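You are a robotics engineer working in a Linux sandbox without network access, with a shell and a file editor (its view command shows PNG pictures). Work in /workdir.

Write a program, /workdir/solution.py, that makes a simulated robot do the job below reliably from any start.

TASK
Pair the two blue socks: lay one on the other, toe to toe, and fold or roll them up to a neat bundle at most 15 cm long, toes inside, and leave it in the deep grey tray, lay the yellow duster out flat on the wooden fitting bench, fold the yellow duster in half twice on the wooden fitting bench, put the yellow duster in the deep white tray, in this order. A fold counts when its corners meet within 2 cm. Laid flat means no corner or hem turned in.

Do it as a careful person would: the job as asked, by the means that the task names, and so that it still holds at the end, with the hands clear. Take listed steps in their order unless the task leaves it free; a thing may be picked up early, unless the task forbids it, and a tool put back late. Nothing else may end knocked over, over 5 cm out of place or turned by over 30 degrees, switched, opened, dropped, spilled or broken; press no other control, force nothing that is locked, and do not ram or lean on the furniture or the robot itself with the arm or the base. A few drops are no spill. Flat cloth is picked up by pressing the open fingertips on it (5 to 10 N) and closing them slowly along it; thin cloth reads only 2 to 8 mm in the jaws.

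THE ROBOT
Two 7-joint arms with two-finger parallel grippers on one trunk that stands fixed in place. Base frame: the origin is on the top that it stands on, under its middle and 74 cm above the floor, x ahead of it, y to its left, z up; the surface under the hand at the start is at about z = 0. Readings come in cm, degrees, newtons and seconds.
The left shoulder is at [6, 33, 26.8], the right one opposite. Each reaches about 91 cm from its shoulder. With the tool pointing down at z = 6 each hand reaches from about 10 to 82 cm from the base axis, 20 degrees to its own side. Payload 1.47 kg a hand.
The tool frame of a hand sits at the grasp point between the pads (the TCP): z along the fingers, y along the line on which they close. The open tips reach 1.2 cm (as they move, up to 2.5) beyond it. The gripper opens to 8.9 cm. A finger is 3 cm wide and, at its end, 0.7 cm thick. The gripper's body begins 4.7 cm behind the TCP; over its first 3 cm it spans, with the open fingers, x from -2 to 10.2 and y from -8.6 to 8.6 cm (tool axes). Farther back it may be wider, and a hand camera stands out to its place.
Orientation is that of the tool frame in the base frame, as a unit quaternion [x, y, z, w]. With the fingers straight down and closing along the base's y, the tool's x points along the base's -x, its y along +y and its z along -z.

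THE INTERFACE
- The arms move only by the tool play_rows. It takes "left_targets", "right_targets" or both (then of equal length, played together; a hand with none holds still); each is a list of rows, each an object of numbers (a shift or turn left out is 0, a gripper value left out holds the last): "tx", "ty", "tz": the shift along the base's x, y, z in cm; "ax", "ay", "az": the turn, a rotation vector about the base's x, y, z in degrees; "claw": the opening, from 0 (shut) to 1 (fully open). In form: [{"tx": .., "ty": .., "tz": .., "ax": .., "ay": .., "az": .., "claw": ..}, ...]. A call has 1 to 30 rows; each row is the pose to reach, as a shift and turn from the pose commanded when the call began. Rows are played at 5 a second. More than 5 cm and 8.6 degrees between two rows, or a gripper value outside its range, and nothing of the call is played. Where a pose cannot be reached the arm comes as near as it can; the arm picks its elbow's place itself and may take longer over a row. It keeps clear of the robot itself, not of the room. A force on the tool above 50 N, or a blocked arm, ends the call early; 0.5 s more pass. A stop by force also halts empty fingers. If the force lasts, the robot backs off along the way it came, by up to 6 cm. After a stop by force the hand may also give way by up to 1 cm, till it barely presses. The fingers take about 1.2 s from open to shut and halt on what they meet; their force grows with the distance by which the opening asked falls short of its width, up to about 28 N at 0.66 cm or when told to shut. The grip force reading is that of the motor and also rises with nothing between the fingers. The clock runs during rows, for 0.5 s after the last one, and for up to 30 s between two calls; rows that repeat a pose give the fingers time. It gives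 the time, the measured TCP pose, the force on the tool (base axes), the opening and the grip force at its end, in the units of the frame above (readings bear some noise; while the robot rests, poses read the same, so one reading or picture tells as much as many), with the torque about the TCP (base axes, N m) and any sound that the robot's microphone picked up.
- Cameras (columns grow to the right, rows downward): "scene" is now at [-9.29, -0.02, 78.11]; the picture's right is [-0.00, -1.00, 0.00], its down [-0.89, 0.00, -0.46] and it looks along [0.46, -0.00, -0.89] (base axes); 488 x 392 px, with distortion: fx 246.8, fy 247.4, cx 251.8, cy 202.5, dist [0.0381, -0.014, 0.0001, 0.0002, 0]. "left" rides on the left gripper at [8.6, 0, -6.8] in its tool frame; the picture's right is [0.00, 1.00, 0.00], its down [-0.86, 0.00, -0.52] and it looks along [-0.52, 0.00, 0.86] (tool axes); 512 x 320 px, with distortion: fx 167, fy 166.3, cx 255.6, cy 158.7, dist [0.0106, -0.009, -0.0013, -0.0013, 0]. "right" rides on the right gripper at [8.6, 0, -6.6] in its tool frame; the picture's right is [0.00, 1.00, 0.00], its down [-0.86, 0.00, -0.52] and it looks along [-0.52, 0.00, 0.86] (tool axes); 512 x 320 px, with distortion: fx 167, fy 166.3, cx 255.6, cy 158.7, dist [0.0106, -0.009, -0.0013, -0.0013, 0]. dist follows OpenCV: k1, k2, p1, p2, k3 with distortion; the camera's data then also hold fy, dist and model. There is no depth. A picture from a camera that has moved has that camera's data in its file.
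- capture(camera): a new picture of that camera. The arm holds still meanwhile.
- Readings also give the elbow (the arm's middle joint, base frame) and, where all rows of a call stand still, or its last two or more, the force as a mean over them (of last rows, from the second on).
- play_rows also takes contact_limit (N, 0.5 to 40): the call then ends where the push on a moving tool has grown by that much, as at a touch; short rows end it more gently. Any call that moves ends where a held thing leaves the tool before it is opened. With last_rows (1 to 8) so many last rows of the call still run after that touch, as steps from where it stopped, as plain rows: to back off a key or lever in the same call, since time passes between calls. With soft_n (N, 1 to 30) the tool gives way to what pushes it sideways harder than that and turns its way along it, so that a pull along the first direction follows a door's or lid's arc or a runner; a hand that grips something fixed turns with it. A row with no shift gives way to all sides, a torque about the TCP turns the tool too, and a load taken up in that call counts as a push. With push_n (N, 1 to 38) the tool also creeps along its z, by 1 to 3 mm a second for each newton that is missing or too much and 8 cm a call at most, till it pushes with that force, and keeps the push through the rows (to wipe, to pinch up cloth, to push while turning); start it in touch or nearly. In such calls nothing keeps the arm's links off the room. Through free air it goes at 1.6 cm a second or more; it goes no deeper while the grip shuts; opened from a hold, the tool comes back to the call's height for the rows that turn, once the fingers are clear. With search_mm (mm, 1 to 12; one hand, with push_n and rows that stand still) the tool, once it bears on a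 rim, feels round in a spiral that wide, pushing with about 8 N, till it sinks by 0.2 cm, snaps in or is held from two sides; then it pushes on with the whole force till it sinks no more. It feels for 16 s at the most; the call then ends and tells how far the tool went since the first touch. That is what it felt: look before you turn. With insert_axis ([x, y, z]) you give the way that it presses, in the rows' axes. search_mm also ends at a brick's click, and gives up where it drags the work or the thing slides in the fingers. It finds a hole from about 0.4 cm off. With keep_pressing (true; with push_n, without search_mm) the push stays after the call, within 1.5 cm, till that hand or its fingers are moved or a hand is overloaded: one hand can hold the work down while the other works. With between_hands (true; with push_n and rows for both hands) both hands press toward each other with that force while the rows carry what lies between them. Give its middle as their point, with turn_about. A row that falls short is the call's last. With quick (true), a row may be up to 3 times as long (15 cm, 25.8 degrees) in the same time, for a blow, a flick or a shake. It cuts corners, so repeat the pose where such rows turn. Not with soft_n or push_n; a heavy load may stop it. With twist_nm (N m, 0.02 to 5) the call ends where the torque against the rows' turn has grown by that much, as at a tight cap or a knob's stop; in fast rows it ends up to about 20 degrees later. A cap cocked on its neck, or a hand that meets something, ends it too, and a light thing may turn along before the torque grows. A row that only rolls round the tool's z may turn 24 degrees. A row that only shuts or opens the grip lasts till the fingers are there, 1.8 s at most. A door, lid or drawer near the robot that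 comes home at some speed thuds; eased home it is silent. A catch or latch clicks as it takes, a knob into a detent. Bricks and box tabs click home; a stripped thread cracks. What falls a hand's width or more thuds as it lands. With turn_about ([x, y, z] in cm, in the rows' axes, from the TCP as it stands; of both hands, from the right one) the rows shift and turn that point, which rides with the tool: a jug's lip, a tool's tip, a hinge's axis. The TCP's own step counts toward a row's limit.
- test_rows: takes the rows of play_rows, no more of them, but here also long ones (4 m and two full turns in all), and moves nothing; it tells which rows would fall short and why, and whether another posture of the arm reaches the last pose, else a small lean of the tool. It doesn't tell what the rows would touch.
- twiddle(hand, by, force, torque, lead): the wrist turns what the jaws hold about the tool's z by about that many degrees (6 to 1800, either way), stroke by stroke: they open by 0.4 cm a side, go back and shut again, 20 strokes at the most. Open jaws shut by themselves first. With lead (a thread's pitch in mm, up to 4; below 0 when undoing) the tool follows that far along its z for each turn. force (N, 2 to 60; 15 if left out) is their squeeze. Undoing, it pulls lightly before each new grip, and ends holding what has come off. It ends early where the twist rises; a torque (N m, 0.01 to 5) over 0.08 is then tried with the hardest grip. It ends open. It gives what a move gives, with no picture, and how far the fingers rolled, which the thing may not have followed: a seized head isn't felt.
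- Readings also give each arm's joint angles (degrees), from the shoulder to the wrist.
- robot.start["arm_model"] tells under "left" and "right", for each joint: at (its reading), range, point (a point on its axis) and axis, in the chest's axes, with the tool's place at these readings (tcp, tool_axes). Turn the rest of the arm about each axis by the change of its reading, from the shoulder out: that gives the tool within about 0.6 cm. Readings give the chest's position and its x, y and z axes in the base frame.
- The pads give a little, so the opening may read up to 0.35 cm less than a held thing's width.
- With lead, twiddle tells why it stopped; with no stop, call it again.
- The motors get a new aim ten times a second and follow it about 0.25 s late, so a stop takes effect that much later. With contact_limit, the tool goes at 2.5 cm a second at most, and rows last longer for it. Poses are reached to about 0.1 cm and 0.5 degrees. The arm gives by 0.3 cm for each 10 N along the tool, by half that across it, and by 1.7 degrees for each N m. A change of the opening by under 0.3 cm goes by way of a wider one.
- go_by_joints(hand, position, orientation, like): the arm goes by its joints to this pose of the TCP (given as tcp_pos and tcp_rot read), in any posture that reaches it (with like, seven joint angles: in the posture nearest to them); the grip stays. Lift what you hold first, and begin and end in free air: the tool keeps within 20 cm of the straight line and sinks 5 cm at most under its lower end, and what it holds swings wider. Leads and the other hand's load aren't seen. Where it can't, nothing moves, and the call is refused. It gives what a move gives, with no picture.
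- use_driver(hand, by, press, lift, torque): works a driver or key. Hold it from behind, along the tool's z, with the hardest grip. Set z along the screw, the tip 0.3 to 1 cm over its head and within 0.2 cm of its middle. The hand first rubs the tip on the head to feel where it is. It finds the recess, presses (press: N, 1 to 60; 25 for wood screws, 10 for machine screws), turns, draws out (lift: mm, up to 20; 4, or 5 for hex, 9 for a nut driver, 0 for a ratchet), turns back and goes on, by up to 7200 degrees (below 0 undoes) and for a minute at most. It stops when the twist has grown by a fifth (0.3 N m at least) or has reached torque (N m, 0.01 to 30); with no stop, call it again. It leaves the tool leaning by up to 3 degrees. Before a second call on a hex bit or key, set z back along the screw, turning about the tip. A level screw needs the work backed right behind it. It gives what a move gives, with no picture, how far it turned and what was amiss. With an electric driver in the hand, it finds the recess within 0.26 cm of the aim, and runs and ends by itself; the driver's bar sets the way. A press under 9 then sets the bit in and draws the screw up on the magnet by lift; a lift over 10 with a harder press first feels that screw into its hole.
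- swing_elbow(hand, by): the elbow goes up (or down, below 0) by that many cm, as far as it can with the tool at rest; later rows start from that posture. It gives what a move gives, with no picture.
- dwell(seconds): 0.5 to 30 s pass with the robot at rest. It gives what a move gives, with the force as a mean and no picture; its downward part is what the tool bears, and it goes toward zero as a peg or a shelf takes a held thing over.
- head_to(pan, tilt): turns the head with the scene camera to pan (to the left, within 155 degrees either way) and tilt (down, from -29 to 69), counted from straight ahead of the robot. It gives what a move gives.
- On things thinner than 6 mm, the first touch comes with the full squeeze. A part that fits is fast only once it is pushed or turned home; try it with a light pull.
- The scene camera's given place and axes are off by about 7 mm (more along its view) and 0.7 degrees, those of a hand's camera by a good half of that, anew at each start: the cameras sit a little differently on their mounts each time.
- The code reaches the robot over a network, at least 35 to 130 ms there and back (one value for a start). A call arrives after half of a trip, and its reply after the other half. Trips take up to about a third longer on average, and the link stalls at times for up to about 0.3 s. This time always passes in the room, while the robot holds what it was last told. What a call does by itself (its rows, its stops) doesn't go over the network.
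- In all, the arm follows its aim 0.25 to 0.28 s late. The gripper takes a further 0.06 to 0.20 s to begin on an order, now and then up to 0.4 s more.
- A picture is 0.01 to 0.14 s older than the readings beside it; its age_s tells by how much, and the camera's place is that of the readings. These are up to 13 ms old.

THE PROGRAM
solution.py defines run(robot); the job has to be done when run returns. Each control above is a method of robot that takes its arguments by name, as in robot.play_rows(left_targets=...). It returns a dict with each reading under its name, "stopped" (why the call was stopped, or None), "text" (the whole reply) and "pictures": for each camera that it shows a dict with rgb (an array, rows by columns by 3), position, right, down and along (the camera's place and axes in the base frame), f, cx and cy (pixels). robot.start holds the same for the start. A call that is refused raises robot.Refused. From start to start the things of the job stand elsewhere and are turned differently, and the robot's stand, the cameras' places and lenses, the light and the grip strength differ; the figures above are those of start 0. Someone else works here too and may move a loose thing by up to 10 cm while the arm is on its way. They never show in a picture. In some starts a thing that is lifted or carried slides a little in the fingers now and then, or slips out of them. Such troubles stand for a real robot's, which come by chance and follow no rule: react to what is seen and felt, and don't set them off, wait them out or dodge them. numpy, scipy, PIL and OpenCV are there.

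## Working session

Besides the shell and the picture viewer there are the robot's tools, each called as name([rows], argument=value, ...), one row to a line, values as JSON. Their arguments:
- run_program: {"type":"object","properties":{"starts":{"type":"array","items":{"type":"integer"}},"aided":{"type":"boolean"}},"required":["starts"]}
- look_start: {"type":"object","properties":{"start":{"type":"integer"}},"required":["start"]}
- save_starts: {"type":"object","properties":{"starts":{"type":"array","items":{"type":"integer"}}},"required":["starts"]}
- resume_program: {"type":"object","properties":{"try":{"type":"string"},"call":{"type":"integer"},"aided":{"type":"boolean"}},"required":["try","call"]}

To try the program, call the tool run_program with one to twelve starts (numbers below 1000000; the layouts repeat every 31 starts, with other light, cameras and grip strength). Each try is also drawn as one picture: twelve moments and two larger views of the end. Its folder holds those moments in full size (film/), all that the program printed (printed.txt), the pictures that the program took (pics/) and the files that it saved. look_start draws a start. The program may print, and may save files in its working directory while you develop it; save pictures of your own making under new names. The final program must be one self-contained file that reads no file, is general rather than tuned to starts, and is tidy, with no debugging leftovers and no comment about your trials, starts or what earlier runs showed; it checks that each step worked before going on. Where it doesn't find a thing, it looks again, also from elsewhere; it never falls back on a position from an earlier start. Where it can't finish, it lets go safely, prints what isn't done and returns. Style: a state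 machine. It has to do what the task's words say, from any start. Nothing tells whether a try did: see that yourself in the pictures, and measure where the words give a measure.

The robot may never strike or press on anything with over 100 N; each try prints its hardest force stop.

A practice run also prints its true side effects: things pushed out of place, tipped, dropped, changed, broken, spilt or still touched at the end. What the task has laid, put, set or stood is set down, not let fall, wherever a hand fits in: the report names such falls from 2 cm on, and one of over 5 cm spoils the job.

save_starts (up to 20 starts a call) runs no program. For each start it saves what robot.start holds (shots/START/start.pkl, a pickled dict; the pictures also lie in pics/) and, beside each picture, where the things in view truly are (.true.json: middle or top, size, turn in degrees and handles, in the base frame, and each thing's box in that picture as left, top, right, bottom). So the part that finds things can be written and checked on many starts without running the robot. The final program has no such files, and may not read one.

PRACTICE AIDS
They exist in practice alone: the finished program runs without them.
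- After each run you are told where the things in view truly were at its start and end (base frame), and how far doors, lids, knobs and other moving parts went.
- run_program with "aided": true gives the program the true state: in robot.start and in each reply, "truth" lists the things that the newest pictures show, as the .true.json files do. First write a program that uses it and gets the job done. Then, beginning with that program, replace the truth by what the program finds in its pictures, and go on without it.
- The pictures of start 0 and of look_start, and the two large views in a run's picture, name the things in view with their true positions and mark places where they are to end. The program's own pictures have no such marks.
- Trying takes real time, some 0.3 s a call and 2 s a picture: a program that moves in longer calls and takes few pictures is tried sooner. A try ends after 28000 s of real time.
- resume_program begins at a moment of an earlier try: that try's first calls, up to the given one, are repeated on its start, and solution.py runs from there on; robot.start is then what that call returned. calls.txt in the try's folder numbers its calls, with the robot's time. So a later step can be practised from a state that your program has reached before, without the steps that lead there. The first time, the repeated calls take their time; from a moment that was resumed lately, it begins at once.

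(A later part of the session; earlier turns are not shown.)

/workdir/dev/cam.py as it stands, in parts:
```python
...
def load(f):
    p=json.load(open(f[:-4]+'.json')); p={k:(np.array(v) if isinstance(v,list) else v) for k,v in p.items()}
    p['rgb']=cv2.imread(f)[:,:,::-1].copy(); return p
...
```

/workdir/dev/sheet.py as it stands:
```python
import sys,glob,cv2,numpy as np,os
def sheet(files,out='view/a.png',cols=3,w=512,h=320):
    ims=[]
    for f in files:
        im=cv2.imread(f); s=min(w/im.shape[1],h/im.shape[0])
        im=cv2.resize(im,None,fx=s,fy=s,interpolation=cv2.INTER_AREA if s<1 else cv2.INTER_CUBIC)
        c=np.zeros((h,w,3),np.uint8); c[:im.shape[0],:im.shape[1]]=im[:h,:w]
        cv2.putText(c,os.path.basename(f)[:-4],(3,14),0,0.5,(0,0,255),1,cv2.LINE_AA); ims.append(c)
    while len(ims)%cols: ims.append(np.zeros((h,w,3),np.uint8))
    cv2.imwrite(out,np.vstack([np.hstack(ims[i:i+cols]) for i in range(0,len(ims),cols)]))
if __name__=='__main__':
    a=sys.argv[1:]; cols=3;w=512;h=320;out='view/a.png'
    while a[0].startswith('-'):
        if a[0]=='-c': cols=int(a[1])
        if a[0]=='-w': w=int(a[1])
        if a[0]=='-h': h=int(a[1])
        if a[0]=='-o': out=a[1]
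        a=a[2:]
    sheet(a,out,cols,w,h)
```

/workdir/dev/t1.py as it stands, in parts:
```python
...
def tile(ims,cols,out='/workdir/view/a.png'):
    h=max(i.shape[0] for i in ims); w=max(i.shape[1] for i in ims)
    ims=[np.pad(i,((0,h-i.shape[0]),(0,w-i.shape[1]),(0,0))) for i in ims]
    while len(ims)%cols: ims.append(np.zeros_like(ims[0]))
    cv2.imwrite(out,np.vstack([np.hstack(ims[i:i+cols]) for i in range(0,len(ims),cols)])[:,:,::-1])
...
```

run_program(starts=[2,33,64,95,126,157,188,219,250,281,312,343], aided=true)

```text
start 2: the program crashed; ended at 4 s after 1 calls; force stops 0; side effects: none; picture: runs/010_start2/film.png
truly, at the start (base frame, cm): deep grey tray top [1.9, 79.2, 0.4], turned -87.0 degrees; blue sock middle [34.9, 83.7, 0.3], its own corners (two of the hem, then the upper outer ends) [[16.9, 88.0, 0.6], [34.3, 75.2, 0.2], [54.4, 85.1, 0.3], [50.6, 91.7, 0.6]], the middle of its top edge [32.2, 84.8, 0.2], 100% lying open; blue sock middle [35.0, 72.0, 0.3], its own corners (two of the hem, then the upper outer ends) [[16.9, 76.3, 0.6], [34.3, 63.5, 0.2], [54.4, 73.4, 0.3], [50.6, 80.0, 0.6]], the middle of its top edge [32.2, 73.1, 0.2], 100% lying open; yellow duster middle [51.2, 57.5, 1.9], its own corners [[60.4, 63.7, 1.5], [59.6, 53.0, 0.3], [40.4, 51.5, 0.5], [55.3, 67.5, 1.5]], 30% lying open; wooden fitting bench top [29.5, 24.5, 0.0], turned -90.0 degrees; deep white tray middle [6.8, 52.7, 2.3], turned 172.0 degrees
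truly, at the end (base frame, cm): deep grey tray top [1.9, 79.2, 0.4], turned -87.0 degrees; blue sock middle [34.9, 83.7, 0.3], its own corners (two of the hem, then the upper outer ends) [[16.9, 88.0, 0.6], [34.3, 75.2, 0.2], [54.4, 85.1, 0.3], [50.6, 91.7, 0.6]], the middle of its top edge [32.2, 84.8, 0.2], 100% lying open; blue sock middle [35.0, 72.0, 0.3], its own corners (two of the hem, then the upper outer ends) [[16.9, 76.3, 0.6], [34.3, 63.5, 0.2], [54.4, 73.4, 0.3], [50.6, 80.0, 0.6]], the middle of its top edge [32.2, 73.1, 0.2], 100% lying open; yellow duster middle [51.2, 57.5, 1.9], its own corners [[60.4, 63.7, 1.5], [59.6, 53.0, 0.3], [40.4, 51.5, 0.5], [55.3, 67.5, 1.5]], 30% lying open; wooden fitting bench top [29.5, 24.5, 0.0], turned -90.0 degrees; deep white tray middle [6.8, 52.7, 2.3], turned 172.0 degrees
Traceback (most recent call last):
  File "solution.py", line 637, in run
    park(A)
    ~~~~^^^
  File "solution.py", line 608, in park
    def park(A): A.travel({'right':Pose(V(26,-22),20,-20)},opening=OPEN)
                 ~~~~~~~~^^^^^^^^^^^^^^^^^^^^^^^^^^^^^^^^^^^^^^^^^^^^^^^
  File "solution.py", line 448, in travel
    self.glide({hand: self.route(hand, goal, height) for hand, goal in goals.items()}, step, opening)
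    ~~~~~~~~~~^^^^^^^^^^^^^^^^^^^^^^^^^^^^^^^^^^^^^^^^^^^^^^^^^^^^^^^^^^^^^^^^^^^^^^^^^^^^^^^^^^^^^^^
  File "solution.py", line 421, in glide
    raise Setback(stopped)
<run_path>.Setback: stopped in row 17 (right hand): the arm was blocked; the commanded pose is now the measured one

start 33: the program crashed; ended at 4 s after 1 calls; force stops 0; side effects: none; picture: runs/010_start33/film.png
truly, at the start (base frame, cm): deep grey tray top [1.9, 79.2, 0.4], turned -87.0 degrees; blue sock middle [34.9, 83.7, 0.3], its own corners (two of the hem, then the upper outer ends) [[16.9, 88.0, 0.6], [34.3, 75.2, 0.2], [54.4, 85.1, 0.3], [50.6, 91.7, 0.6]], the middle of its top edge [32.2, 84.8, 0.2], 100% lying open; blue sock middle [35.0, 72.0, 0.3], its own corners (two of the hem, then the upper outer ends) [[16.9, 76.3, 0.6], [34.3, 63.5, 0.2], [54.4, 73.4, 0.3], [50.6, 80.0, 0.6]], the middle of its top edge [32.2, 73.1, 0.2], 100% lying open; yellow duster middle [51.2, 57.5, 1.9], its own corners [[60.4, 63.7, 1.5], [59.6, 53.0, 0.3], [40.4, 51.5, 0.5], [55.3, 67.5, 1.5]], 30% lying open; wooden fitting bench top [29.5, 24.5, 0.0], turned -90.0 degrees; deep white tray top [6.8, 52.7, 0.4], turned 172.0 degrees
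truly, at the end (base frame, cm): deep grey tray top [1.9, 79.2, 0.4], turned -87.0 degrees; blue sock middle [34.9, 83.7, 0.3], its own corners (two of the hem, then the upper outer ends) [[16.9, 88.0, 0.6], [34.3, 75.2, 0.2], [54.4, 85.1, 0.3], [50.6, 91.7, 0.6]], the middle of its top edge [32.2, 84.8, 0.2], 100% lying open; blue sock middle [35.0, 72.0, 0.3], its own corners (two of the hem, then the upper outer ends) [[16.9, 76.3, 0.6], [34.3, 63.5, 0.2], [54.4, 73.4, 0.3], [50.6, 80.0, 0.6]], the middle of its top edge [32.2, 73.1, 0.2], 100% lying open; yellow duster middle [51.2, 57.5, 1.9], its own corners [[60.4, 63.7, 1.5], [59.6, 53.0, 0.3], [40.4, 51.5, 0.5], [55.3, 67.5, 1.5]], 30% lying open; wooden fitting bench top [29.5, 24.5, 0.0], turned -90.0 degrees; deep white tray top [6.8, 52.7, 0.4], turned 172.0 degrees
Traceback (most recent call last):
  File "solution.py", line 637, in run
    park(A)
    ~~~~^^^
  File "solution.py", line 608, in park
    def park(A): A.travel({'right':Pose(V(26,-22),20,-20)},opening=OPEN)
                 ~~~~~~~~^^^^^^^^^^^^^^^^^^^^^^^^^^^^^^^^^^^^^^^^^^^^^^^
  File "solution.py", line 448, in travel
    self.glide({hand: self.route(hand, goal, height) for hand, goal in goals.items()}, step, opening)
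    ~~~~~~~~~~^^^^^^^^^^^^^^^^^^^^^^^^^^^^^^^^^^^^^^^^^^^^^^^^^^^^^^^^^^^^^^^^^^^^^^^^^^^^^^^^^^^^^^^
  File "solution.py", line 421, in glide
    raise Setback(stopped)
<run_path>.Setback: stopped in row 12 (right hand): the arm was blocked (upper arm on something outside); the commanded pose is now the measured one

start 64: the program crashed; ended at 2 s after 1 calls; force stops 0; side effects: none; picture: runs/010_start64/film.png
truly, at the start (base frame, cm): deep grey tray top [1.9, 79.2, 0.4], turned -87.0 degrees; blue sock middle [34.9, 83.7, 0.3], its own corners (two of the hem, then the upper outer ends) [[16.9, 88.0, 0.6], [34.3, 75.2, 0.2], [54.4, 85.1, 0.3], [50.6, 91.7, 0.6]], the middle of its top edge [32.2, 84.8, 0.2], 100% lying open; blue sock middle [35.0, 72.0, 0.3], its own corners (two of the hem, then the upper outer ends) [[16.9, 76.3, 0.6], [34.3, 63.5, 0.2], [54.4, 73.4, 0.3], [50.6, 80.0, 0.6]], the middle of its top edge [32.2, 73.1, 0.2], 100% lying open; yellow duster middle [51.2, 57.5, 1.9], its own corners [[60.4, 63.7, 1.5], [59.6, 53.0, 0.3], [40.4, 51.5, 0.5], [55.3, 67.5, 1.5]], 30% lying open; wooden fitting bench top [29.5, 24.5, 0.0], turned -90.0 degrees; deep white tray middle [6.8, 52.7, 2.3], turned 172.0 degrees
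truly, at the end (base frame, cm): deep grey tray top [1.9, 79.2, 0.4], turned -87.0 degrees; blue sock middle [34.9, 83.7, 0.3], its own corners (two of the hem, then the upper outer ends) [[16.9, 88.0, 0.6], [34.3, 75.2, 0.2], [54.4, 85.1, 0.3], [50.6, 91.7, 0.6]], the middle of its top edge [32.2, 84.8, 0.2], 100% lying open; blue sock middle [35.0, 72.0, 0.3], its own corners (two of the hem, then the upper outer ends) [[16.9, 76.3, 0.6], [34.3, 63.5, 0.2], [54.4, 73.4, 0.3], [50.6, 80.0, 0.6]], the middle of its top edge [32.2, 73.1, 0.2], 100% lying open; yellow duster middle [51.2, 57.5, 1.9], its own corners [[60.4, 63.7, 1.5], [59.6, 53.0, 0.3], [40.4, 51.5, 0.5], [55.3, 67.5, 1.5]], 30% lying open; wooden fitting bench top [29.5, 24.5, 0.0], turned -90.0 degrees; deep white tray middle [6.8, 52.7, 2.3], turned 172.0 degrees
Traceback (most recent call last):
  File "solution.py", line 637, in run
    park(A)
    ~~~~^^^
  File "solution.py", line 608, in park
    def park(A): A.travel({'right':Pose(V(26,-22),20,-20)},opening=OPEN)
                 ~~~~~~~~^^^^^^^^^^^^^^^^^^^^^^^^^^^^^^^^^^^^^^^^^^^^^^^
  File "solution.py", line 448, in travel
    self.glide({hand: self.route(hand, goal, height) for hand, goal in goals.items()}, step, opening)
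    ~~~~~~~~~~^^^^^^^^^^^^^^^^^^^^^^^^^^^^^^^^^^^^^^^^^^^^^^^^^^^^^^^^^^^^^^^^^^^^^^^^^^^^^^^^^^^^^^^
  File "solution.py", line 421, in glide
    raise Setback(stopped)
<run_path>.Setback: stopped in row 6 (right hand): the arm was blocked (upper arm on something outside); the commanded pose is now the measured one

start 95: the program crashed; ended at 4 s after 1 calls; force stops 0; side effects: none; picture: runs/010_start95/film.png
truly, at the start (base frame, cm): deep grey tray top [1.9, 79.2, 0.4], turned -87.0 degrees; blue sock middle [34.9, 83.7, 0.3], its own corners (two of the hem, then the upper outer ends) [[16.9, 88.0, 0.6], [34.3, 75.2, 0.2], [54.4, 85.1, 0.3], [50.6, 91.7, 0.6]], the middle of its top edge [32.2, 84.8, 0.2], 100% lying open; blue sock middle [35.0, 72.0, 0.3], its own corners (two of the hem, then the upper outer ends) [[16.9, 76.3, 0.6], [34.3, 63.5, 0.2], [54.4, 73.4, 0.3], [50.6, 80.0, 0.6]], the middle of its top edge [32.2, 73.1, 0.2], 100% lying open; yellow duster middle [51.2, 57.5, 1.9], its own corners [[60.4, 63.7, 1.5], [59.6, 53.0, 0.3], [40.4, 51.5, 0.5], [55.3, 67.5, 1.5]], 30% lying open; wooden fitting bench top [29.5, 24.5, 0.0], turned -90.0 degrees
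truly, at the end (base frame, cm): deep grey tray top [1.9, 79.2, 0.4], turned -87.0 degrees; blue sock middle [34.9, 83.7, 0.3], its own corners (two of the hem, then the upper outer ends) [[16.9, 88.0, 0.6], [34.3, 75.2, 0.2], [54.4, 85.1, 0.3], [50.6, 91.7, 0.6]], the middle of its top edge [32.2, 84.8, 0.2], 100% lying open; blue sock middle [35.0, 72.0, 0.3], its own corners (two of the hem, then the upper outer ends) [[16.9, 76.3, 0.6], [34.3, 63.5, 0.2], [54.4, 73.4, 0.3], [50.6, 80.0, 0.6]], the middle of its top edge [32.2, 73.1, 0.2], 100% lying open; yellow duster middle [51.2, 57.5, 1.9], its own corners [[60.4, 63.7, 1.5], [59.6, 53.0, 0.3], [40.4, 51.5, 0.5], [55.3, 67.5, 1.5]], 30% lying open; wooden fitting bench top [29.5, 24.5, 0.0], turned -90.0 degrees
Traceback (most recent call last):
  File "solution.py", line 637, in run
    park(A)
    ~~~~^^^
  File "solution.py", line 608, in park
    def park(A): A.travel({'right':Pose(V(26,-22),20,-20)},opening=OPEN)
                 ~~~~~~~~^^^^^^^^^^^^^^^^^^^^^^^^^^^^^^^^^^^^^^^^^^^^^^^
  File "solution.py", line 448, in travel
    self.glide({hand: self.route(hand, goal, height) for hand, goal in goals.items()}, step, opening)
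    ~~~~~~~~~~^^^^^^^^^^^^^^^^^^^^^^^^^^^^^^^^^^^^^^^^^^^^^^^^^^^^^^^^^^^^^^^^^^^^^^^^^^^^^^^^^^^^^^^
  File "solution.py", line 421, in glide
    raise Setback(stopped)
<run_path>.Setback: stopped in row 16 (right hand): the arm was blocked (upper arm on something outside); the commanded pose is now the measured one

start 126: the program crashed; ended at 5 s after 1 calls; force stops 0; side effects: none; picture: runs/010_start126/film.png
truly, at the start (base frame, cm): deep grey tray top [1.9, 79.2, 0.4], turned -87.0 degrees; blue sock middle [35.0, 83.6, 0.3], its own corners (two of the hem, then the upper outer ends) [[16.9, 88.0, 0.6], [34.4, 75.2, 0.2], [54.4, 85.1, 0.3], [50.7, 91.7, 0.6]], the middle of its top edge [32.2, 84.8, 0.2], 100% lying open; blue sock middle [35.0, 71.9, 0.3], its own corners (two of the hem, then the upper outer ends) [[16.9, 76.3, 0.6], [34.4, 63.5, 0.2], [54.4, 73.4, 0.3], [50.7, 80.0, 0.6]], the middle of its top edge [32.2, 73.1, 0.2], 100% lying open; yellow duster middle [51.2, 57.4, 1.9], its own corners [[60.4, 63.7, 1.5], [59.7, 53.0, 0.3], [40.4, 51.5, 0.5], [55.3, 67.5, 1.5]], 30% lying open; wooden fitting bench top [29.5, 24.5, 0.0], turned -90.0 degrees; deep white tray middle [6.8, 52.7, 2.3], turned 171.0 degrees
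truly, at the end (base frame, cm): deep grey tray top [1.9, 79.2, 0.4], turned -87.0 degrees; blue sock middle [35.0, 83.6, 0.3], its own corners (two of the hem, then the upper outer ends) [[16.9, 88.0, 0.6], [34.4, 75.2, 0.2], [54.4, 85.1, 0.3], [50.7, 91.7, 0.6]], the middle of its top edge [32.2, 84.8, 0.2], 100% lying open; blue sock middle [35.0, 71.9, 0.3], its own corners (two of the hem, then the upper outer ends) [[16.9, 76.3, 0.6], [34.4, 63.5, 0.2], [54.4, 73.4, 0.3], [50.7, 80.0, 0.6]], the middle of its top edge [32.2, 73.1, 0.2], 100% lying open; yellow duster middle [51.2, 57.4, 1.9], its own corners [[60.4, 63.7, 1.5], [59.7, 53.0, 0.3], [40.4, 51.5, 0.5], [55.3, 67.5, 1.5]], 30% lying open; wooden fitting bench top [29.5, 24.5, 0.0], turned -90.0 degrees; deep white tray middle [6.8, 52.7, 2.3], turned 171.0 degrees
Traceback (most recent call last):
  File "solution.py", line 637, in run
    park(A)
    ~~~~^^^
  File "solution.py", line 608, in park
    def park(A): A.travel({'right':Pose(V(26,-22),20,-20)},opening=OPEN)
                 ~~~~~~~~^^^^^^^^^^^^^^^^^^^^^^^^^^^^^^^^^^^^^^^^^^^^^^^
  File "solution.py", line 448, in travel
    self.glide({hand: self.route(hand, goal, height) for hand, goal in goals.items()}, step, opening)
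    ~~~~~~~~~~^^^^^^^^^^^^^^^^^^^^^^^^^^^^^^^^^^^^^^^^^^^^^^^^^^^^^^^^^^^^^^^^^^^^^^^^^^^^^^^^^^^^^^^
  File "solution.py", line 421, in glide
    raise Setback(stopped)
<run_path>.Setback: stopped in row 16 (right hand): the arm was blocked (upper arm on something outside); the commanded pose is now the measured one

start 157: the program crashed; ended at 4 s after 1 calls; force stops 0; side effects: none; picture: runs/010_start157/film.png
truly, at the start (base frame, cm): deep grey tray top [1.9, 79.2, 0.4], turned -87.0 degrees; blue sock middle [34.9, 83.7, 0.3], its own corners (two of the hem, then the upper outer ends) [[16.9, 88.0, 0.6], [34.3, 75.2, 0.2], [54.4, 85.1, 0.3], [50.6, 91.7, 0.6]], the middle of its top edge [32.2, 84.8, 0.2], 100% lying open; blue sock middle [35.0, 72.0, 0.3], its own corners (two of the hem, then the upper outer ends) [[16.9, 76.3, 0.6], [34.3, 63.5, 0.2], [54.4, 73.4, 0.3], [50.6, 80.0, 0.6]], the middle of its top edge [32.2, 73.1, 0.2], 100% lying open; yellow duster middle [51.2, 57.5, 1.9], its own corners [[60.4, 63.7, 1.5], [59.6, 53.0, 0.3], [40.4, 51.5, 0.5], [55.3, 67.5, 1.5]], 30% lying open; wooden fitting bench top [29.5, 24.5, 0.0], turned -90.0 degrees; deep white tray middle [6.8, 52.7, 2.3], turned 172.0 degrees
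truly, at the end (base frame, cm): deep grey tray top [1.9, 79.2, 0.4], turned -87.0 degrees; blue sock middle [34.9, 83.7, 0.3], its own corners (two of the hem, then the upper outer ends) [[16.9, 88.0, 0.6], [34.3, 75.2, 0.2], [54.4, 85.1, 0.3], [50.6, 91.7, 0.6]], the middle of its top edge [32.2, 84.8, 0.2], 100% lying open; blue sock middle [35.0, 72.0, 0.3], its own corners (two of the hem, then the upper outer ends) [[16.9, 76.3, 0.6], [34.3, 63.5, 0.2], [54.4, 73.4, 0.3], [50.6, 80.0, 0.6]], the middle of its top edge [32.2, 73.1, 0.2], 100% lying open; yellow duster middle [51.2, 57.5, 1.9], its own corners [[60.4, 63.7, 1.5], [59.6, 53.0, 0.3], [40.4, 51.5, 0.5], [55.3, 67.5, 1.5]], 30% lying open; wooden fitting bench top [29.5, 24.5, 0.0], turned -90.0 degrees; deep white tray middle [6.8, 52.7, 2.3], turned 172.0 degrees
Traceback (most recent call last):
  File "solution.py", line 637, in run
    park(A)
    ~~~~^^^
  File "solution.py", line 608, in park
    def park(A): A.travel({'right':Pose(V(26,-22),20,-20)},opening=OPEN)
                 ~~~~~~~~^^^^^^^^^^^^^^^^^^^^^^^^^^^^^^^^^^^^^^^^^^^^^^^
  File "solution.py", line 448, in travel
    self.glide({hand: self.route(hand, goal, height) for hand, goal in goals.items()}, step, opening)
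    ~~~~~~~~~~^^^^^^^^^^^^^^^^^^^^^^^^^^^^^^^^^^^^^^^^^^^^^^^^^^^^^^^^^^^^^^^^^^^^^^^^^^^^^^^^^^^^^^^
  File "solution.py", line 421, in glide
    raise Setback(stopped)
<run_path>.Setback: stopped in row 17 (right hand): the arm was blocked (upper arm on something outside); the commanded pose is now the measured one

start 188: the program crashed; ended at 4 s after 1 calls; force stops 0; side effects: none; picture: runs/010_start188/film.png
truly, at the start (base frame, cm): deep grey tray top [1.9, 79.2, 0.4], turned -87.0 degrees; blue sock middle [34.9, 83.7, 0.3], its own corners (two of the hem, then the upper outer ends) [[16.9, 88.0, 0.6], [34.3, 75.2, 0.2], [54.4, 85.1, 0.3], [50.6, 91.7, 0.6]], the middle of its top edge [32.2, 84.8, 0.2], 100% lying open; blue sock middle [35.0, 72.0, 0.3], its own corners (two of the hem, then the upper outer ends) [[16.9, 76.3, 0.6], [34.3, 63.5, 0.2], [54.4, 73.4, 0.3], [50.6, 80.0, 0.6]], the middle of its top edge [32.2, 73.1, 0.2], 100% lying open; yellow duster middle [51.2, 57.5, 1.9], its own corners [[60.4, 63.7, 1.5], [59.6, 53.0, 0.3], [40.4, 51.5, 0.5], [55.3, 67.5, 1.5]], 30% lying open; wooden fitting bench top [29.5, 24.5, 0.0], turned -90.0 degrees
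truly, at the end (base frame, cm): deep grey tray top [1.9, 79.2, 0.4], turned -87.0 degrees; blue sock middle [34.9, 83.7, 0.3], its own corners (two of the hem, then the upper outer ends) [[16.9, 88.0, 0.6], [34.3, 75.2, 0.2], [54.4, 85.1, 0.3], [50.6, 91.7, 0.6]], the middle of its top edge [32.2, 84.8, 0.2], 100% lying open; blue sock middle [35.0, 72.0, 0.3], its own corners (two of the hem, then the upper outer ends) [[16.9, 76.3, 0.6], [34.3, 63.5, 0.2], [54.4, 73.4, 0.3], [50.6, 80.0, 0.6]], the middle of its top edge [32.2, 73.1, 0.2], 100% lying open; yellow duster middle [51.2, 57.5, 1.9], its own corners [[60.4, 63.7, 1.5], [59.6, 53.0, 0.3], [40.4, 51.5, 0.5], [55.3, 67.5, 1.5]], 30% lying open; wooden fitting bench top [29.5, 24.5, 0.0], turned -90.0 degrees
Traceback (most recent call last):
  File "solution.py", line 637, in run
    park(A)
    ~~~~^^^
  File "solution.py", line 608, in park
    def park(A): A.travel({'right':Pose(V(26,-22),20,-20)},opening=OPEN)
                 ~~~~~~~~^^^^^^^^^^^^^^^^^^^^^^^^^^^^^^^^^^^^^^^^^^^^^^^
  File "solution.py", line 448, in travel
    self.glide({hand: self.route(hand, goal, height) for hand, goal in goals.items()}, step, opening)
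    ~~~~~~~~~~^^^^^^^^^^^^^^^^^^^^^^^^^^^^^^^^^^^^^^^^^^^^^^^^^^^^^^^^^^^^^^^^^^^^^^^^^^^^^^^^^^^^^^^
  File "solution.py", line 421, in glide
    raise Setback(stopped)
<run_path>.Setback: stopped in row 13 (right hand): the arm was blocked (upper arm on something outside); the commanded pose is now the measured one

start 219: the program crashed; ended at 5 s after 1 calls; force stops 0; side effects: none; picture: runs/010_start219/film.png
truly, at the start (base frame, cm): deep grey tray top [1.9, 79.2, 0.4], turned -87.0 degrees; blue sock middle [34.9, 83.7, 0.3], its own corners (two of the hem, then the upper outer ends) [[16.9, 88.0, 0.6], [34.3, 75.2, 0.2], [54.4, 85.1, 0.3], [50.6, 91.7, 0.6]], the middle of its top edge [32.2, 84.8, 0.2], 100% lying open; blue sock middle [35.0, 72.0, 0.3], its own corners (two of the hem, then the upper outer ends) [[16.9, 76.3, 0.6], [34.3, 63.5, 0.2], [54.4, 73.4, 0.3], [50.6, 80.0, 0.6]], the middle of its top edge [32.2, 73.1, 0.2], 100% lying open; yellow duster middle [51.2, 57.5, 1.9], its own corners [[60.4, 63.7, 1.5], [59.6, 53.0, 0.3], [40.4, 51.5, 0.5], [55.3, 67.5, 1.5]], 30% lying open; wooden fitting bench top [29.5, 24.5, 0.0], turned -90.0 degrees
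truly, at the end (base frame, cm): deep grey tray top [1.9, 79.2, 0.4], turned -87.0 degrees; blue sock middle [34.9, 83.7, 0.3], its own corners (two of the hem, then the upper outer ends) [[16.9, 88.0, 0.6], [34.3, 75.2, 0.2], [54.4, 85.1, 0.3], [50.6, 91.7, 0.6]], the middle of its top edge [32.2, 84.8, 0.2], 100% lying open; blue sock middle [35.0, 72.0, 0.3], its own corners (two of the hem, then the upper outer ends) [[16.9, 76.3, 0.6], [34.3, 63.5, 0.2], [54.4, 73.4, 0.3], [50.6, 80.0, 0.6]], the middle of its top edge [32.2, 73.1, 0.2], 100% lying open; yellow duster middle [51.2, 57.5, 1.9], its own corners [[60.4, 63.7, 1.5], [59.6, 53.0, 0.3], [40.4, 51.5, 0.5], [55.3, 67.5, 1.5]], 30% lying open; wooden fitting bench top [29.5, 24.5, 0.0], turned -90.0 degrees
Traceback (most recent call last):
  File "solution.py", line 637, in run
    park(A)
    ~~~~^^^
  File "solution.py", line 608, in park
    def park(A): A.travel({'right':Pose(V(26,-22),20,-20)},opening=OPEN)
                 ~~~~~~~~^^^^^^^^^^^^^^^^^^^^^^^^^^^^^^^^^^^^^^^^^^^^^^^
  File "solution.py", line 448, in travel
    self.glide({hand: self.route(hand, goal, height) for hand, goal in goals.items()}, step, opening)
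    ~~~~~~~~~~^^^^^^^^^^^^^^^^^^^^^^^^^^^^^^^^^^^^^^^^^^^^^^^^^^^^^^^^^^^^^^^^^^^^^^^^^^^^^^^^^^^^^^^
  File "solution.py", line 421, in glide
    raise Setback(stopped)
<run_path>.Setback: stopped in row 16 (right hand): the arm was blocked (upper arm on something outside); the commanded pose is now the measured one

start 250: the program crashed; ended at 2 s after 1 calls; force stops 0; side effects: none; picture: runs/010_start250/film.png
truly, at the start (base frame, cm): deep grey tray top [1.9, 79.2, 0.4], turned -87.0 degrees; blue sock middle [34.9, 83.7, 0.3], its own corners (two of the hem, then the upper outer ends) [[16.9, 88.0, 0.6], [34.3, 75.2, 0.2], [54.4, 85.1, 0.3], [50.6, 91.7, 0.6]], the middle of its top edge [32.2, 84.8, 0.2], 100% lying open; blue sock middle [35.0, 72.0, 0.3], its own corners (two of the hem, then the upper outer ends) [[16.9, 76.3, 0.6], [34.3, 63.5, 0.2], [54.4, 73.4, 0.3], [50.6, 80.0, 0.6]], the middle of its top edge [32.2, 73.1, 0.2], 100% lying open; yellow duster middle [51.2, 57.5, 1.9], its own corners [[60.4, 63.7, 1.5], [59.6, 53.0, 0.3], [40.4, 51.5, 0.5], [55.3, 67.5, 1.5]], 30% lying open; wooden fitting bench top [29.5, 24.5, 0.0], turned -90.0 degrees; deep white tray middle [6.8, 52.7, 2.3], turned 172.0 degrees
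truly, at the end (base frame, cm): deep grey tray top [1.9, 79.2, 0.4], turned -87.0 degrees; blue sock middle [34.9, 83.7, 0.3], its own corners (two of the hem, then the upper outer ends) [[16.9, 88.0, 0.6], [34.3, 75.2, 0.2], [54.4, 85.1, 0.3], [50.6, 91.7, 0.6]], the middle of its top edge [32.2, 84.8, 0.2], 100% lying open; blue sock middle [35.0, 72.0, 0.3], its own corners (two of the hem, then the upper outer ends) [[16.9, 76.3, 0.6], [34.3, 63.5, 0.2], [54.4, 73.4, 0.3], [50.6, 80.0, 0.6]], the middle of its top edge [32.2, 73.1, 0.2], 100% lying open; yellow duster middle [51.2, 57.5, 1.9], its own corners [[60.4, 63.7, 1.5], [59.6, 53.0, 0.3], [40.4, 51.5, 0.5], [55.3, 67.5, 1.5]], 30% lying open; wooden fitting bench top [29.5, 24.5, 0.0], turned -90.0 degrees; deep white tray middle [6.8, 52.7, 2.3], turned 172.0 degrees
Traceback (most recent call last):
  File "solution.py", line 637, in run
    park(A)
    ~~~~^^^
  File "solution.py", line 608, in park
    def park(A): A.travel({'right':Pose(V(26,-22),20,-20)},opening=OPEN)
                 ~~~~~~~~^^^^^^^^^^^^^^^^^^^^^^^^^^^^^^^^^^^^^^^^^^^^^^^
  File "solution.py", line 448, in travel
    self.glide({hand: self.route(hand, goal, height) for hand, goal in goals.items()}, step, opening)
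    ~~~~~~~~~~^^^^^^^^^^^^^^^^^^^^^^^^^^^^^^^^^^^^^^^^^^^^^^^^^^^^^^^^^^^^^^^^^^^^^^^^^^^^^^^^^^^^^^^
  File "solution.py", line 421, in glide
    raise Setback(stopped)
<run_path>.Setback: stopped in row 5 (right hand): the arm was blocked (upper arm on something outside); the commanded pose is now the measured one

start 281: the program crashed; ended at 5 s after 1 calls; force stops 0; side effects: none; picture: runs/010_start281/film.png
truly, at the start (base frame, cm): deep grey tray top [1.9, 79.2, 0.4], turned -87.0 degrees; blue sock middle [34.9, 83.7, 0.3], its own corners (two of the hem, then the upper outer ends) [[16.9, 88.0, 0.6], [34.3, 75.2, 0.2], [54.4, 85.1, 0.3], [50.6, 91.7, 0.6]], the middle of its top edge [32.2, 84.8, 0.2], 100% lying open; blue sock middle [35.0, 72.0, 0.3], its own corners (two of the hem, then the upper outer ends) [[16.9, 76.3, 0.6], [34.3, 63.5, 0.2], [54.4, 73.4, 0.3], [50.6, 80.0, 0.6]], the middle of its top edge [32.2, 73.1, 0.2], 100% lying open; yellow duster middle [51.2, 57.5, 1.9], its own corners [[60.4, 63.7, 1.5], [59.6, 53.0, 0.3], [40.4, 51.5, 0.5], [55.3, 67.5, 1.5]], 30% lying open; wooden fitting bench top [29.5, 24.5, 0.0], turned -90.0 degrees
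truly, at the end (base frame, cm): deep grey tray top [1.9, 79.2, 0.4], turned -87.0 degrees; blue sock middle [34.9, 83.7, 0.3], its own corners (two of the hem, then the upper outer ends) [[16.9, 88.0, 0.6], [34.3, 75.2, 0.2], [54.4, 85.1, 0.3], [50.6, 91.7, 0.6]], the middle of its top edge [32.2, 84.8, 0.2], 100% lying open; blue sock middle [35.0, 72.0, 0.3], its own corners (two of the hem, then the upper outer ends) [[16.9, 76.3, 0.6], [34.3, 63.5, 0.2], [54.4, 73.4, 0.3], [50.6, 80.0, 0.6]], the middle of its top edge [32.2, 73.1, 0.2], 100% lying open; yellow duster middle [51.2, 57.5, 1.9], its own corners [[60.4, 63.7, 1.5], [59.6, 53.0, 0.3], [40.4, 51.5, 0.5], [55.3, 67.5, 1.5]], 30% lying open; wooden fitting bench top [29.5, 24.5, 0.0], turned -90.0 degrees
Traceback (most recent call last):
  File "solution.py", line 637, in run
    park(A)
    ~~~~^^^
  File "solution.py", line 608, in park
    def park(A): A.travel({'right':Pose(V(26,-22),20,-20)},opening=OPEN)
                 ~~~~~~~~^^^^^^^^^^^^^^^^^^^^^^^^^^^^^^^^^^^^^^^^^^^^^^^
  File "solution.py", line 448, in travel
    self.glide({hand: self.route(hand, goal, height) for hand, goal in goals.items()}, step, opening)
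    ~~~~~~~~~~^^^^^^^^^^^^^^^^^^^^^^^^^^^^^^^^^^^^^^^^^^^^^^^^^^^^^^^^^^^^^^^^^^^^^^^^^^^^^^^^^^^^^^^
  File "solution.py", line 421, in glide
    raise Setback(stopped)
<run_path>.Setback: stopped in row 17 (right hand): the arm was blocked (upper arm on something outside); the commanded pose is now the measured one

start 312: the program crashed; ended at 21 s after 9 calls; force stops 0; side effects: duster is still touched; picture: runs/010_start312/film.png
truly, at the start (base frame, cm): deep grey tray top [1.9, 79.2, 0.4], turned -87.0 degrees; blue sock middle [35.0, 83.6, 0.3], its own corners (two of the hem, then the upper outer ends) [[16.9, 88.0, 0.6], [34.4, 75.2, 0.2], [54.4, 85.1, 0.3], [50.7, 91.7, 0.6]], the middle of its top edge [32.2, 84.8, 0.2], 100% lying open; blue sock middle [35.0, 71.9, 0.3], its own corners (two of the hem, then the upper outer ends) [[16.9, 76.3, 0.6], [34.4, 63.5, 0.2], [54.4, 73.4, 0.3], [50.7, 80.0, 0.6]], the middle of its top edge [32.2, 73.1, 0.2], 100% lying open; yellow duster middle [51.2, 57.4, 1.9], its own corners [[60.4, 63.7, 1.5], [59.7, 53.0, 0.3], [40.4, 51.5, 0.5], [55.3, 67.5, 1.5]], 30% lying open; wooden fitting bench top [29.5, 24.5, 0.0], turned -90.0 degrees
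truly, at the end (base frame, cm): deep grey tray top [1.9, 79.2, 0.4], turned -87.0 degrees; blue sock middle [35.0, 83.6, 0.3], its own corners (two of the hem, then the upper outer ends) [[16.9, 88.0, 0.6], [34.4, 75.2, 0.2], [54.4, 85.1, 0.3], [50.7, 91.7, 0.6]], the middle of its top edge [32.2, 84.8, 0.2], 100% lying open; blue sock middle [35.0, 71.9, 0.3], its own corners (two of the hem, then the upper outer ends) [[16.9, 76.3, 0.6], [34.4, 63.5, 0.2], [54.4, 73.4, 0.3], [50.7, 80.0, 0.6]], the middle of its top edge [32.2, 73.1, 0.2], 100% lying open; yellow duster middle [50.7, 57.5, 1.8], its own corners [[60.4, 63.7, 1.5], [59.7, 53.0, 0.3], [41.8, 52.0, 0.2], [52.6, 68.5, 0.3]], 33% lying open; wooden fitting bench top [29.5, 24.5, 0.0], turned -90.0 degrees; deep white tray middle [6.8, 52.7, 2.3], turned 171.0 degrees
Traceback (most recent call last):
  File "solution.py", line 639, in run
    g=grip_for('left',c,c.inward,3.0,P['inset'],near=0); g=take(A,dict(left=g),dict(left=c),3.0)['left']
                                                           ~~~~^^^^^^^^^^^^^^^^^^^^^^^^^^^^^^^^^
  File "solution.py", line 571, in take
    A.pinch(grips,w,top); return grips
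    ~~~~~~~^^^^^^^^^^^^^
  File "solution.py", line 465, in pinch
    self.check_hold(grips)
    ~~~~~~~~~~~~~~~^^^^^^^
  File "solution.py", line 470, in check_hold
    raise Setback(f"the {hand} hand holds nothing")
<run_path>.Setback: the left hand holds nothing

start 343: the program crashed; ended at 4 s after 1 calls; force stops 0; side effects: none; picture: runs/010_start343/film.png
truly, at the start (base frame, cm): deep grey tray top [1.9, 79.2, 0.4], turned -87.0 degrees; blue sock middle [34.9, 83.7, 0.3], its own corners (two of the hem, then the upper outer ends) [[16.9, 88.0, 0.6], [34.3, 75.2, 0.2], [54.4, 85.1, 0.3], [50.6, 91.7, 0.6]], the middle of its top edge [32.2, 84.8, 0.2], 100% lying open; blue sock middle [35.0, 72.0, 0.3], its own corners (two of the hem, then the upper outer ends) [[16.9, 76.3, 0.6], [34.3, 63.5, 0.2], [54.4, 73.4, 0.3], [50.6, 80.0, 0.6]], the middle of its top edge [32.2, 73.1, 0.2], 100% lying open; yellow duster middle [51.2, 57.5, 1.9], its own corners [[60.4, 63.7, 1.5], [59.6, 53.0, 0.3], [40.4, 51.5, 0.5], [55.3, 67.5, 1.5]], 30% lying open; wooden fitting bench top [29.5, 24.5, 0.0], turned -90.0 degrees; deep white tray top [6.8, 52.7, 0.4], turned 172.0 degrees; deep white tray middle [6.8, 52.7, 2.3], turned 172.0 degrees
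truly, at the end (base frame, cm): deep grey tray top [1.9, 79.2, 0.4], turned -87.0 degrees; blue sock middle [34.9, 83.7, 0.3], its own corners (two of the hem, then the upper outer ends) [[16.9, 88.0, 0.6], [34.3, 75.2, 0.2], [54.4, 85.1, 0.3], [50.6, 91.7, 0.6]], the middle of its top edge [32.2, 84.8, 0.2], 100% lying open; blue sock middle [35.0, 72.0, 0.3], its own corners (two of the hem, then the upper outer ends) [[16.9, 76.3, 0.6], [34.3, 63.5, 0.2], [54.4, 73.4, 0.3], [50.6, 80.0, 0.6]], the middle of its top edge [32.2, 73.1, 0.2], 100% lying open; yellow duster middle [51.2, 57.5, 1.9], its own corners [[60.4, 63.7, 1.5], [59.6, 53.0, 0.3], [40.4, 51.5, 0.5], [55.3, 67.5, 1.5]], 30% lying open; wooden fitting bench top [29.5, 24.5, 0.0], turned -90.0 degrees; deep white tray top [6.8, 52.7, 0.4], turned 172.0 degrees; deep white tray middle [6.8, 52.7, 2.3], turned 172.0 degrees
Traceback (most recent call last):
  File "solution.py", line 637, in run
    park(A)
    ~~~~^^^
  File "solution.py", line 608, in park
    def park(A): A.travel({'right':Pose(V(26,-22),20,-20)},opening=OPEN)
                 ~~~~~~~~^^^^^^^^^^^^^^^^^^^^^^^^^^^^^^^^^^^^^^^^^^^^^^^
  File "solution.py", line 448, in travel
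    self.glide({hand: self.route(hand, goal, height) for hand, goal in goals.items()}, step, opening)
    ~~~~~~~~~~^^^^^^^^^^^^^^^^^^^^^^^^^^^^^^^^^^^^^^^^^^^^^^^^^^^^^^^^^^^^^^^^^^^^^^^^^^^^^^^^^^^^^^^
  File "solution.py", line 421, in glide
    raise Setback(stopped)
<run_path>.Setback: stopped in row 12 (right hand): the arm was blocked; the commanded pose is now the measured one
```

```bash
cd /workdir; for s in 2 64 250 312; do tail -n +3 runs/010_start$s/log.txt | cut -c1-230; done; cat runs/010_start64/calls.txt | cut -c1-200; python - <<'E'
import pickle
for s in [2,0,3,13,21]:
    st=pickle.load(open(f'/workdir/shots/{s}/start.pkl','rb'))
    print(s,[(st[h+'_tcp_pos'],st[h+'_joint angles'],st[h+'_elbow']) for h in('right',)])
m=st['arm_model']['right']
print(m)
E
ls runs/010_start64/film
```

```text
[1] play_rows 30 r6 t3.9 stopped in row 17 (right hand): the arm was blocked; the commanded pose is now the measure  r [36.08, -7.77, 23.5] F[-0.5, 0.5, 0.0] w8.88 g0.0
[1] play_rows 30 r3 t1.6 stopped in row 6 (right hand): the arm was blocked (upper arm on something outside); the c  r [38.35, 5.48, 33.26] F[-0.6, -0.8, 0.9] w8.88 g0.1
[1] play_rows 30 r3 t2.3 stopped in row 5 (right hand): the arm was blocked (upper arm on something outside); the c  r [38.66, 4.1, 32.52] F[-0.7, 0.5, 0.3] w8.89 g0.0
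[1] play_rows 30 r10 t6.7   r [25.99, -22.0, 21.22] F[0.3, 0.2, -0.3] w8.88 g0.1
== heap
[2] play_rows 14 r6 t10.1   l [50.01, 50.14, 29.54] F[-0.4, 0.1, -0.1] w8.87 g0.1
[3] capture  r1 t  left
     T yell [[60.4, 63.7, 1.5], [59.7, 53.0, 0.3], [40.4, 51.5, 0.5], [55.3, 67.5, 1.5]] top 5.6 open 0.3
area 255 True (array([50.79, 57.7 ]), [22.778066635131836, 18.089881896972656], 13.417264938354492) [([45.0, 46.7], 0.8, 96), ([60.2, 50.3], 0.39, 74), ([61.4, 58.4], 0.13, 110), ([60.8, 63.6], 0.0, 24), ([55.6, 67.6], 0.06, 57), 
[4] play_rows 26 r9 t16.1   l [42.37, 53.93, 8.23] F[-0.4, 0.8, 0.9] w8.87 g0.1
[5] capture  r2 t  left
     T yell [[60.4, 63.7, 1.5], [59.7, 53.0, 0.3], [40.4, 51.5, 0.5], [55.3, 67.5, 1.5]] top 5.6 open 0.3
refine left [-0.11  0.07] 0.9
[6] play_rows 3 r2 t17.4   l [42.2, 51.43, 7.51] F[-0.2, 0.2, 0.5] w3.0 g0.0
[7] play_rows 2 r3 t18.4   l [42.28, 51.49, 3.77] F[0.5, -0.5, 0.2] w3.0 g0.0
[8] play_rows 4 r6 t19.8 stopped in row 4 (left hand): the force on the tool changed by as much as was asked; the c  l [42.31, 51.52, 3.03] F[0.4, -0.6, 3.3] w3.0 g0.0
[9] play_rows 1 r5 t21.1   l [42.28, 51.49, 2.89] F[0.1, -0.1, 2.3] w0.06 g1.2
1 1.6 s play_rows
2 [([45.88, 6.06, 25.95], [40.3, 16.2, 4.8, 91.2, -1.4, 72.6, -134.7], [15.72, -24.04, 53.64])]
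0 [([46.23, 1.78, 32.08], [33.2, 10.7, 8.6, 88.7, -1.6, 80.7, -138.0], [14.32, -26.7, 54.4])]
3 [([52.74, -8.25, 21.48], [-15.5, 17.1, 48.5, 104.1, -14.1, 65.1, -142.2], [18.4, -32.38, 53.82])]
13 [([54.94, -33.01, 29.87], [-102.2, -26.3, 87.1, 101.7, 26.6, 80.8, 159.9], [13.62, -21.35, 53.11])]
21 [([58.72, -6.94, 21.59], [-2.9, 28.0, 37.4, 87.5, -17.6, 70.5, -142.8], [23.94, -30.5, 50.71])]
{'at': [-2.87, 27.99, 37.43, 87.45, -17.6, 70.54, -142.77], 'range': [[-175.0, 175.0], [-116.0, 118.0], [-175.0, 175.0], [-3.0, 181.0], [-175.0, 175.0], [-95.0, 178.0], [-175.0, 175.0]], 'point': [[6.0, -33.0, 0.0], [6.0, -33.0, 0.0], [19.73, -33.69, 25.88], [23.57, -30.69, 23.92], [52.67, -11.54, 19.48], [52.67, -11.54, 19.48], [58.72, -6.94, 9.78]], 'axis': [[0.0, 0.0, 1.0], [0.0501, 0.9987, 0.0], [0.4687, -0.0235, 0.8831], [-0.4962, 0.82, 0.2852], [0.751, 0.5702, -0.333], [-0.6047, 0.7964, 0.0001], [0.0001, 0.0002, -1.0]], 'slides': [False, False, False, False, False, False, False], 'tcp': [58.72, -6.93, -5.2], 'tool_axes': [[-1.0, 0.0003, -0.0001], [0.0003, 1.0, 0.0002], [0.0001, 0.0002, -1.0]]}
00_0s.png
01_0s.png
02_0s.png
03_0s.png
04_0s.png
05_0s.png
06_2s.png
07_2s.png
08_2s.png
09_2s.png
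10_2s.png
11_2s.png
```

```bash
cd /workdir; python dev/sheet.py -c 3 -w 640 -h 480 runs/010_start2/film/00* runs/010_start2/film/11* runs/010_start312/film/05*; cp view/a.png view/b.png; python - <<'E'
exec(open('/workdir/dev/t1.py').read())
import cv2
a=cv2.imread('/workdir/view/b.png')[:,:,::-1]
ims=[cv2.imread(f)[:,:,::-1] for f in sorted(glob.glob('/workdir/runs/010_start312/pics/*_left.png'))[1:]]+[cv2.imread(sorted(glob.glob('/workdir/runs/010_start312/film/*'))[-1])[:,:,::-1]]
ims=[cv2.resize(i,(640,int(640*i.shape[0]/i.shape[1]))) for i in ims]
tile([a[:,:640],a[:,640:1280],a[:,1280:]]+ims,3)
E
```

```text
(no output)
```

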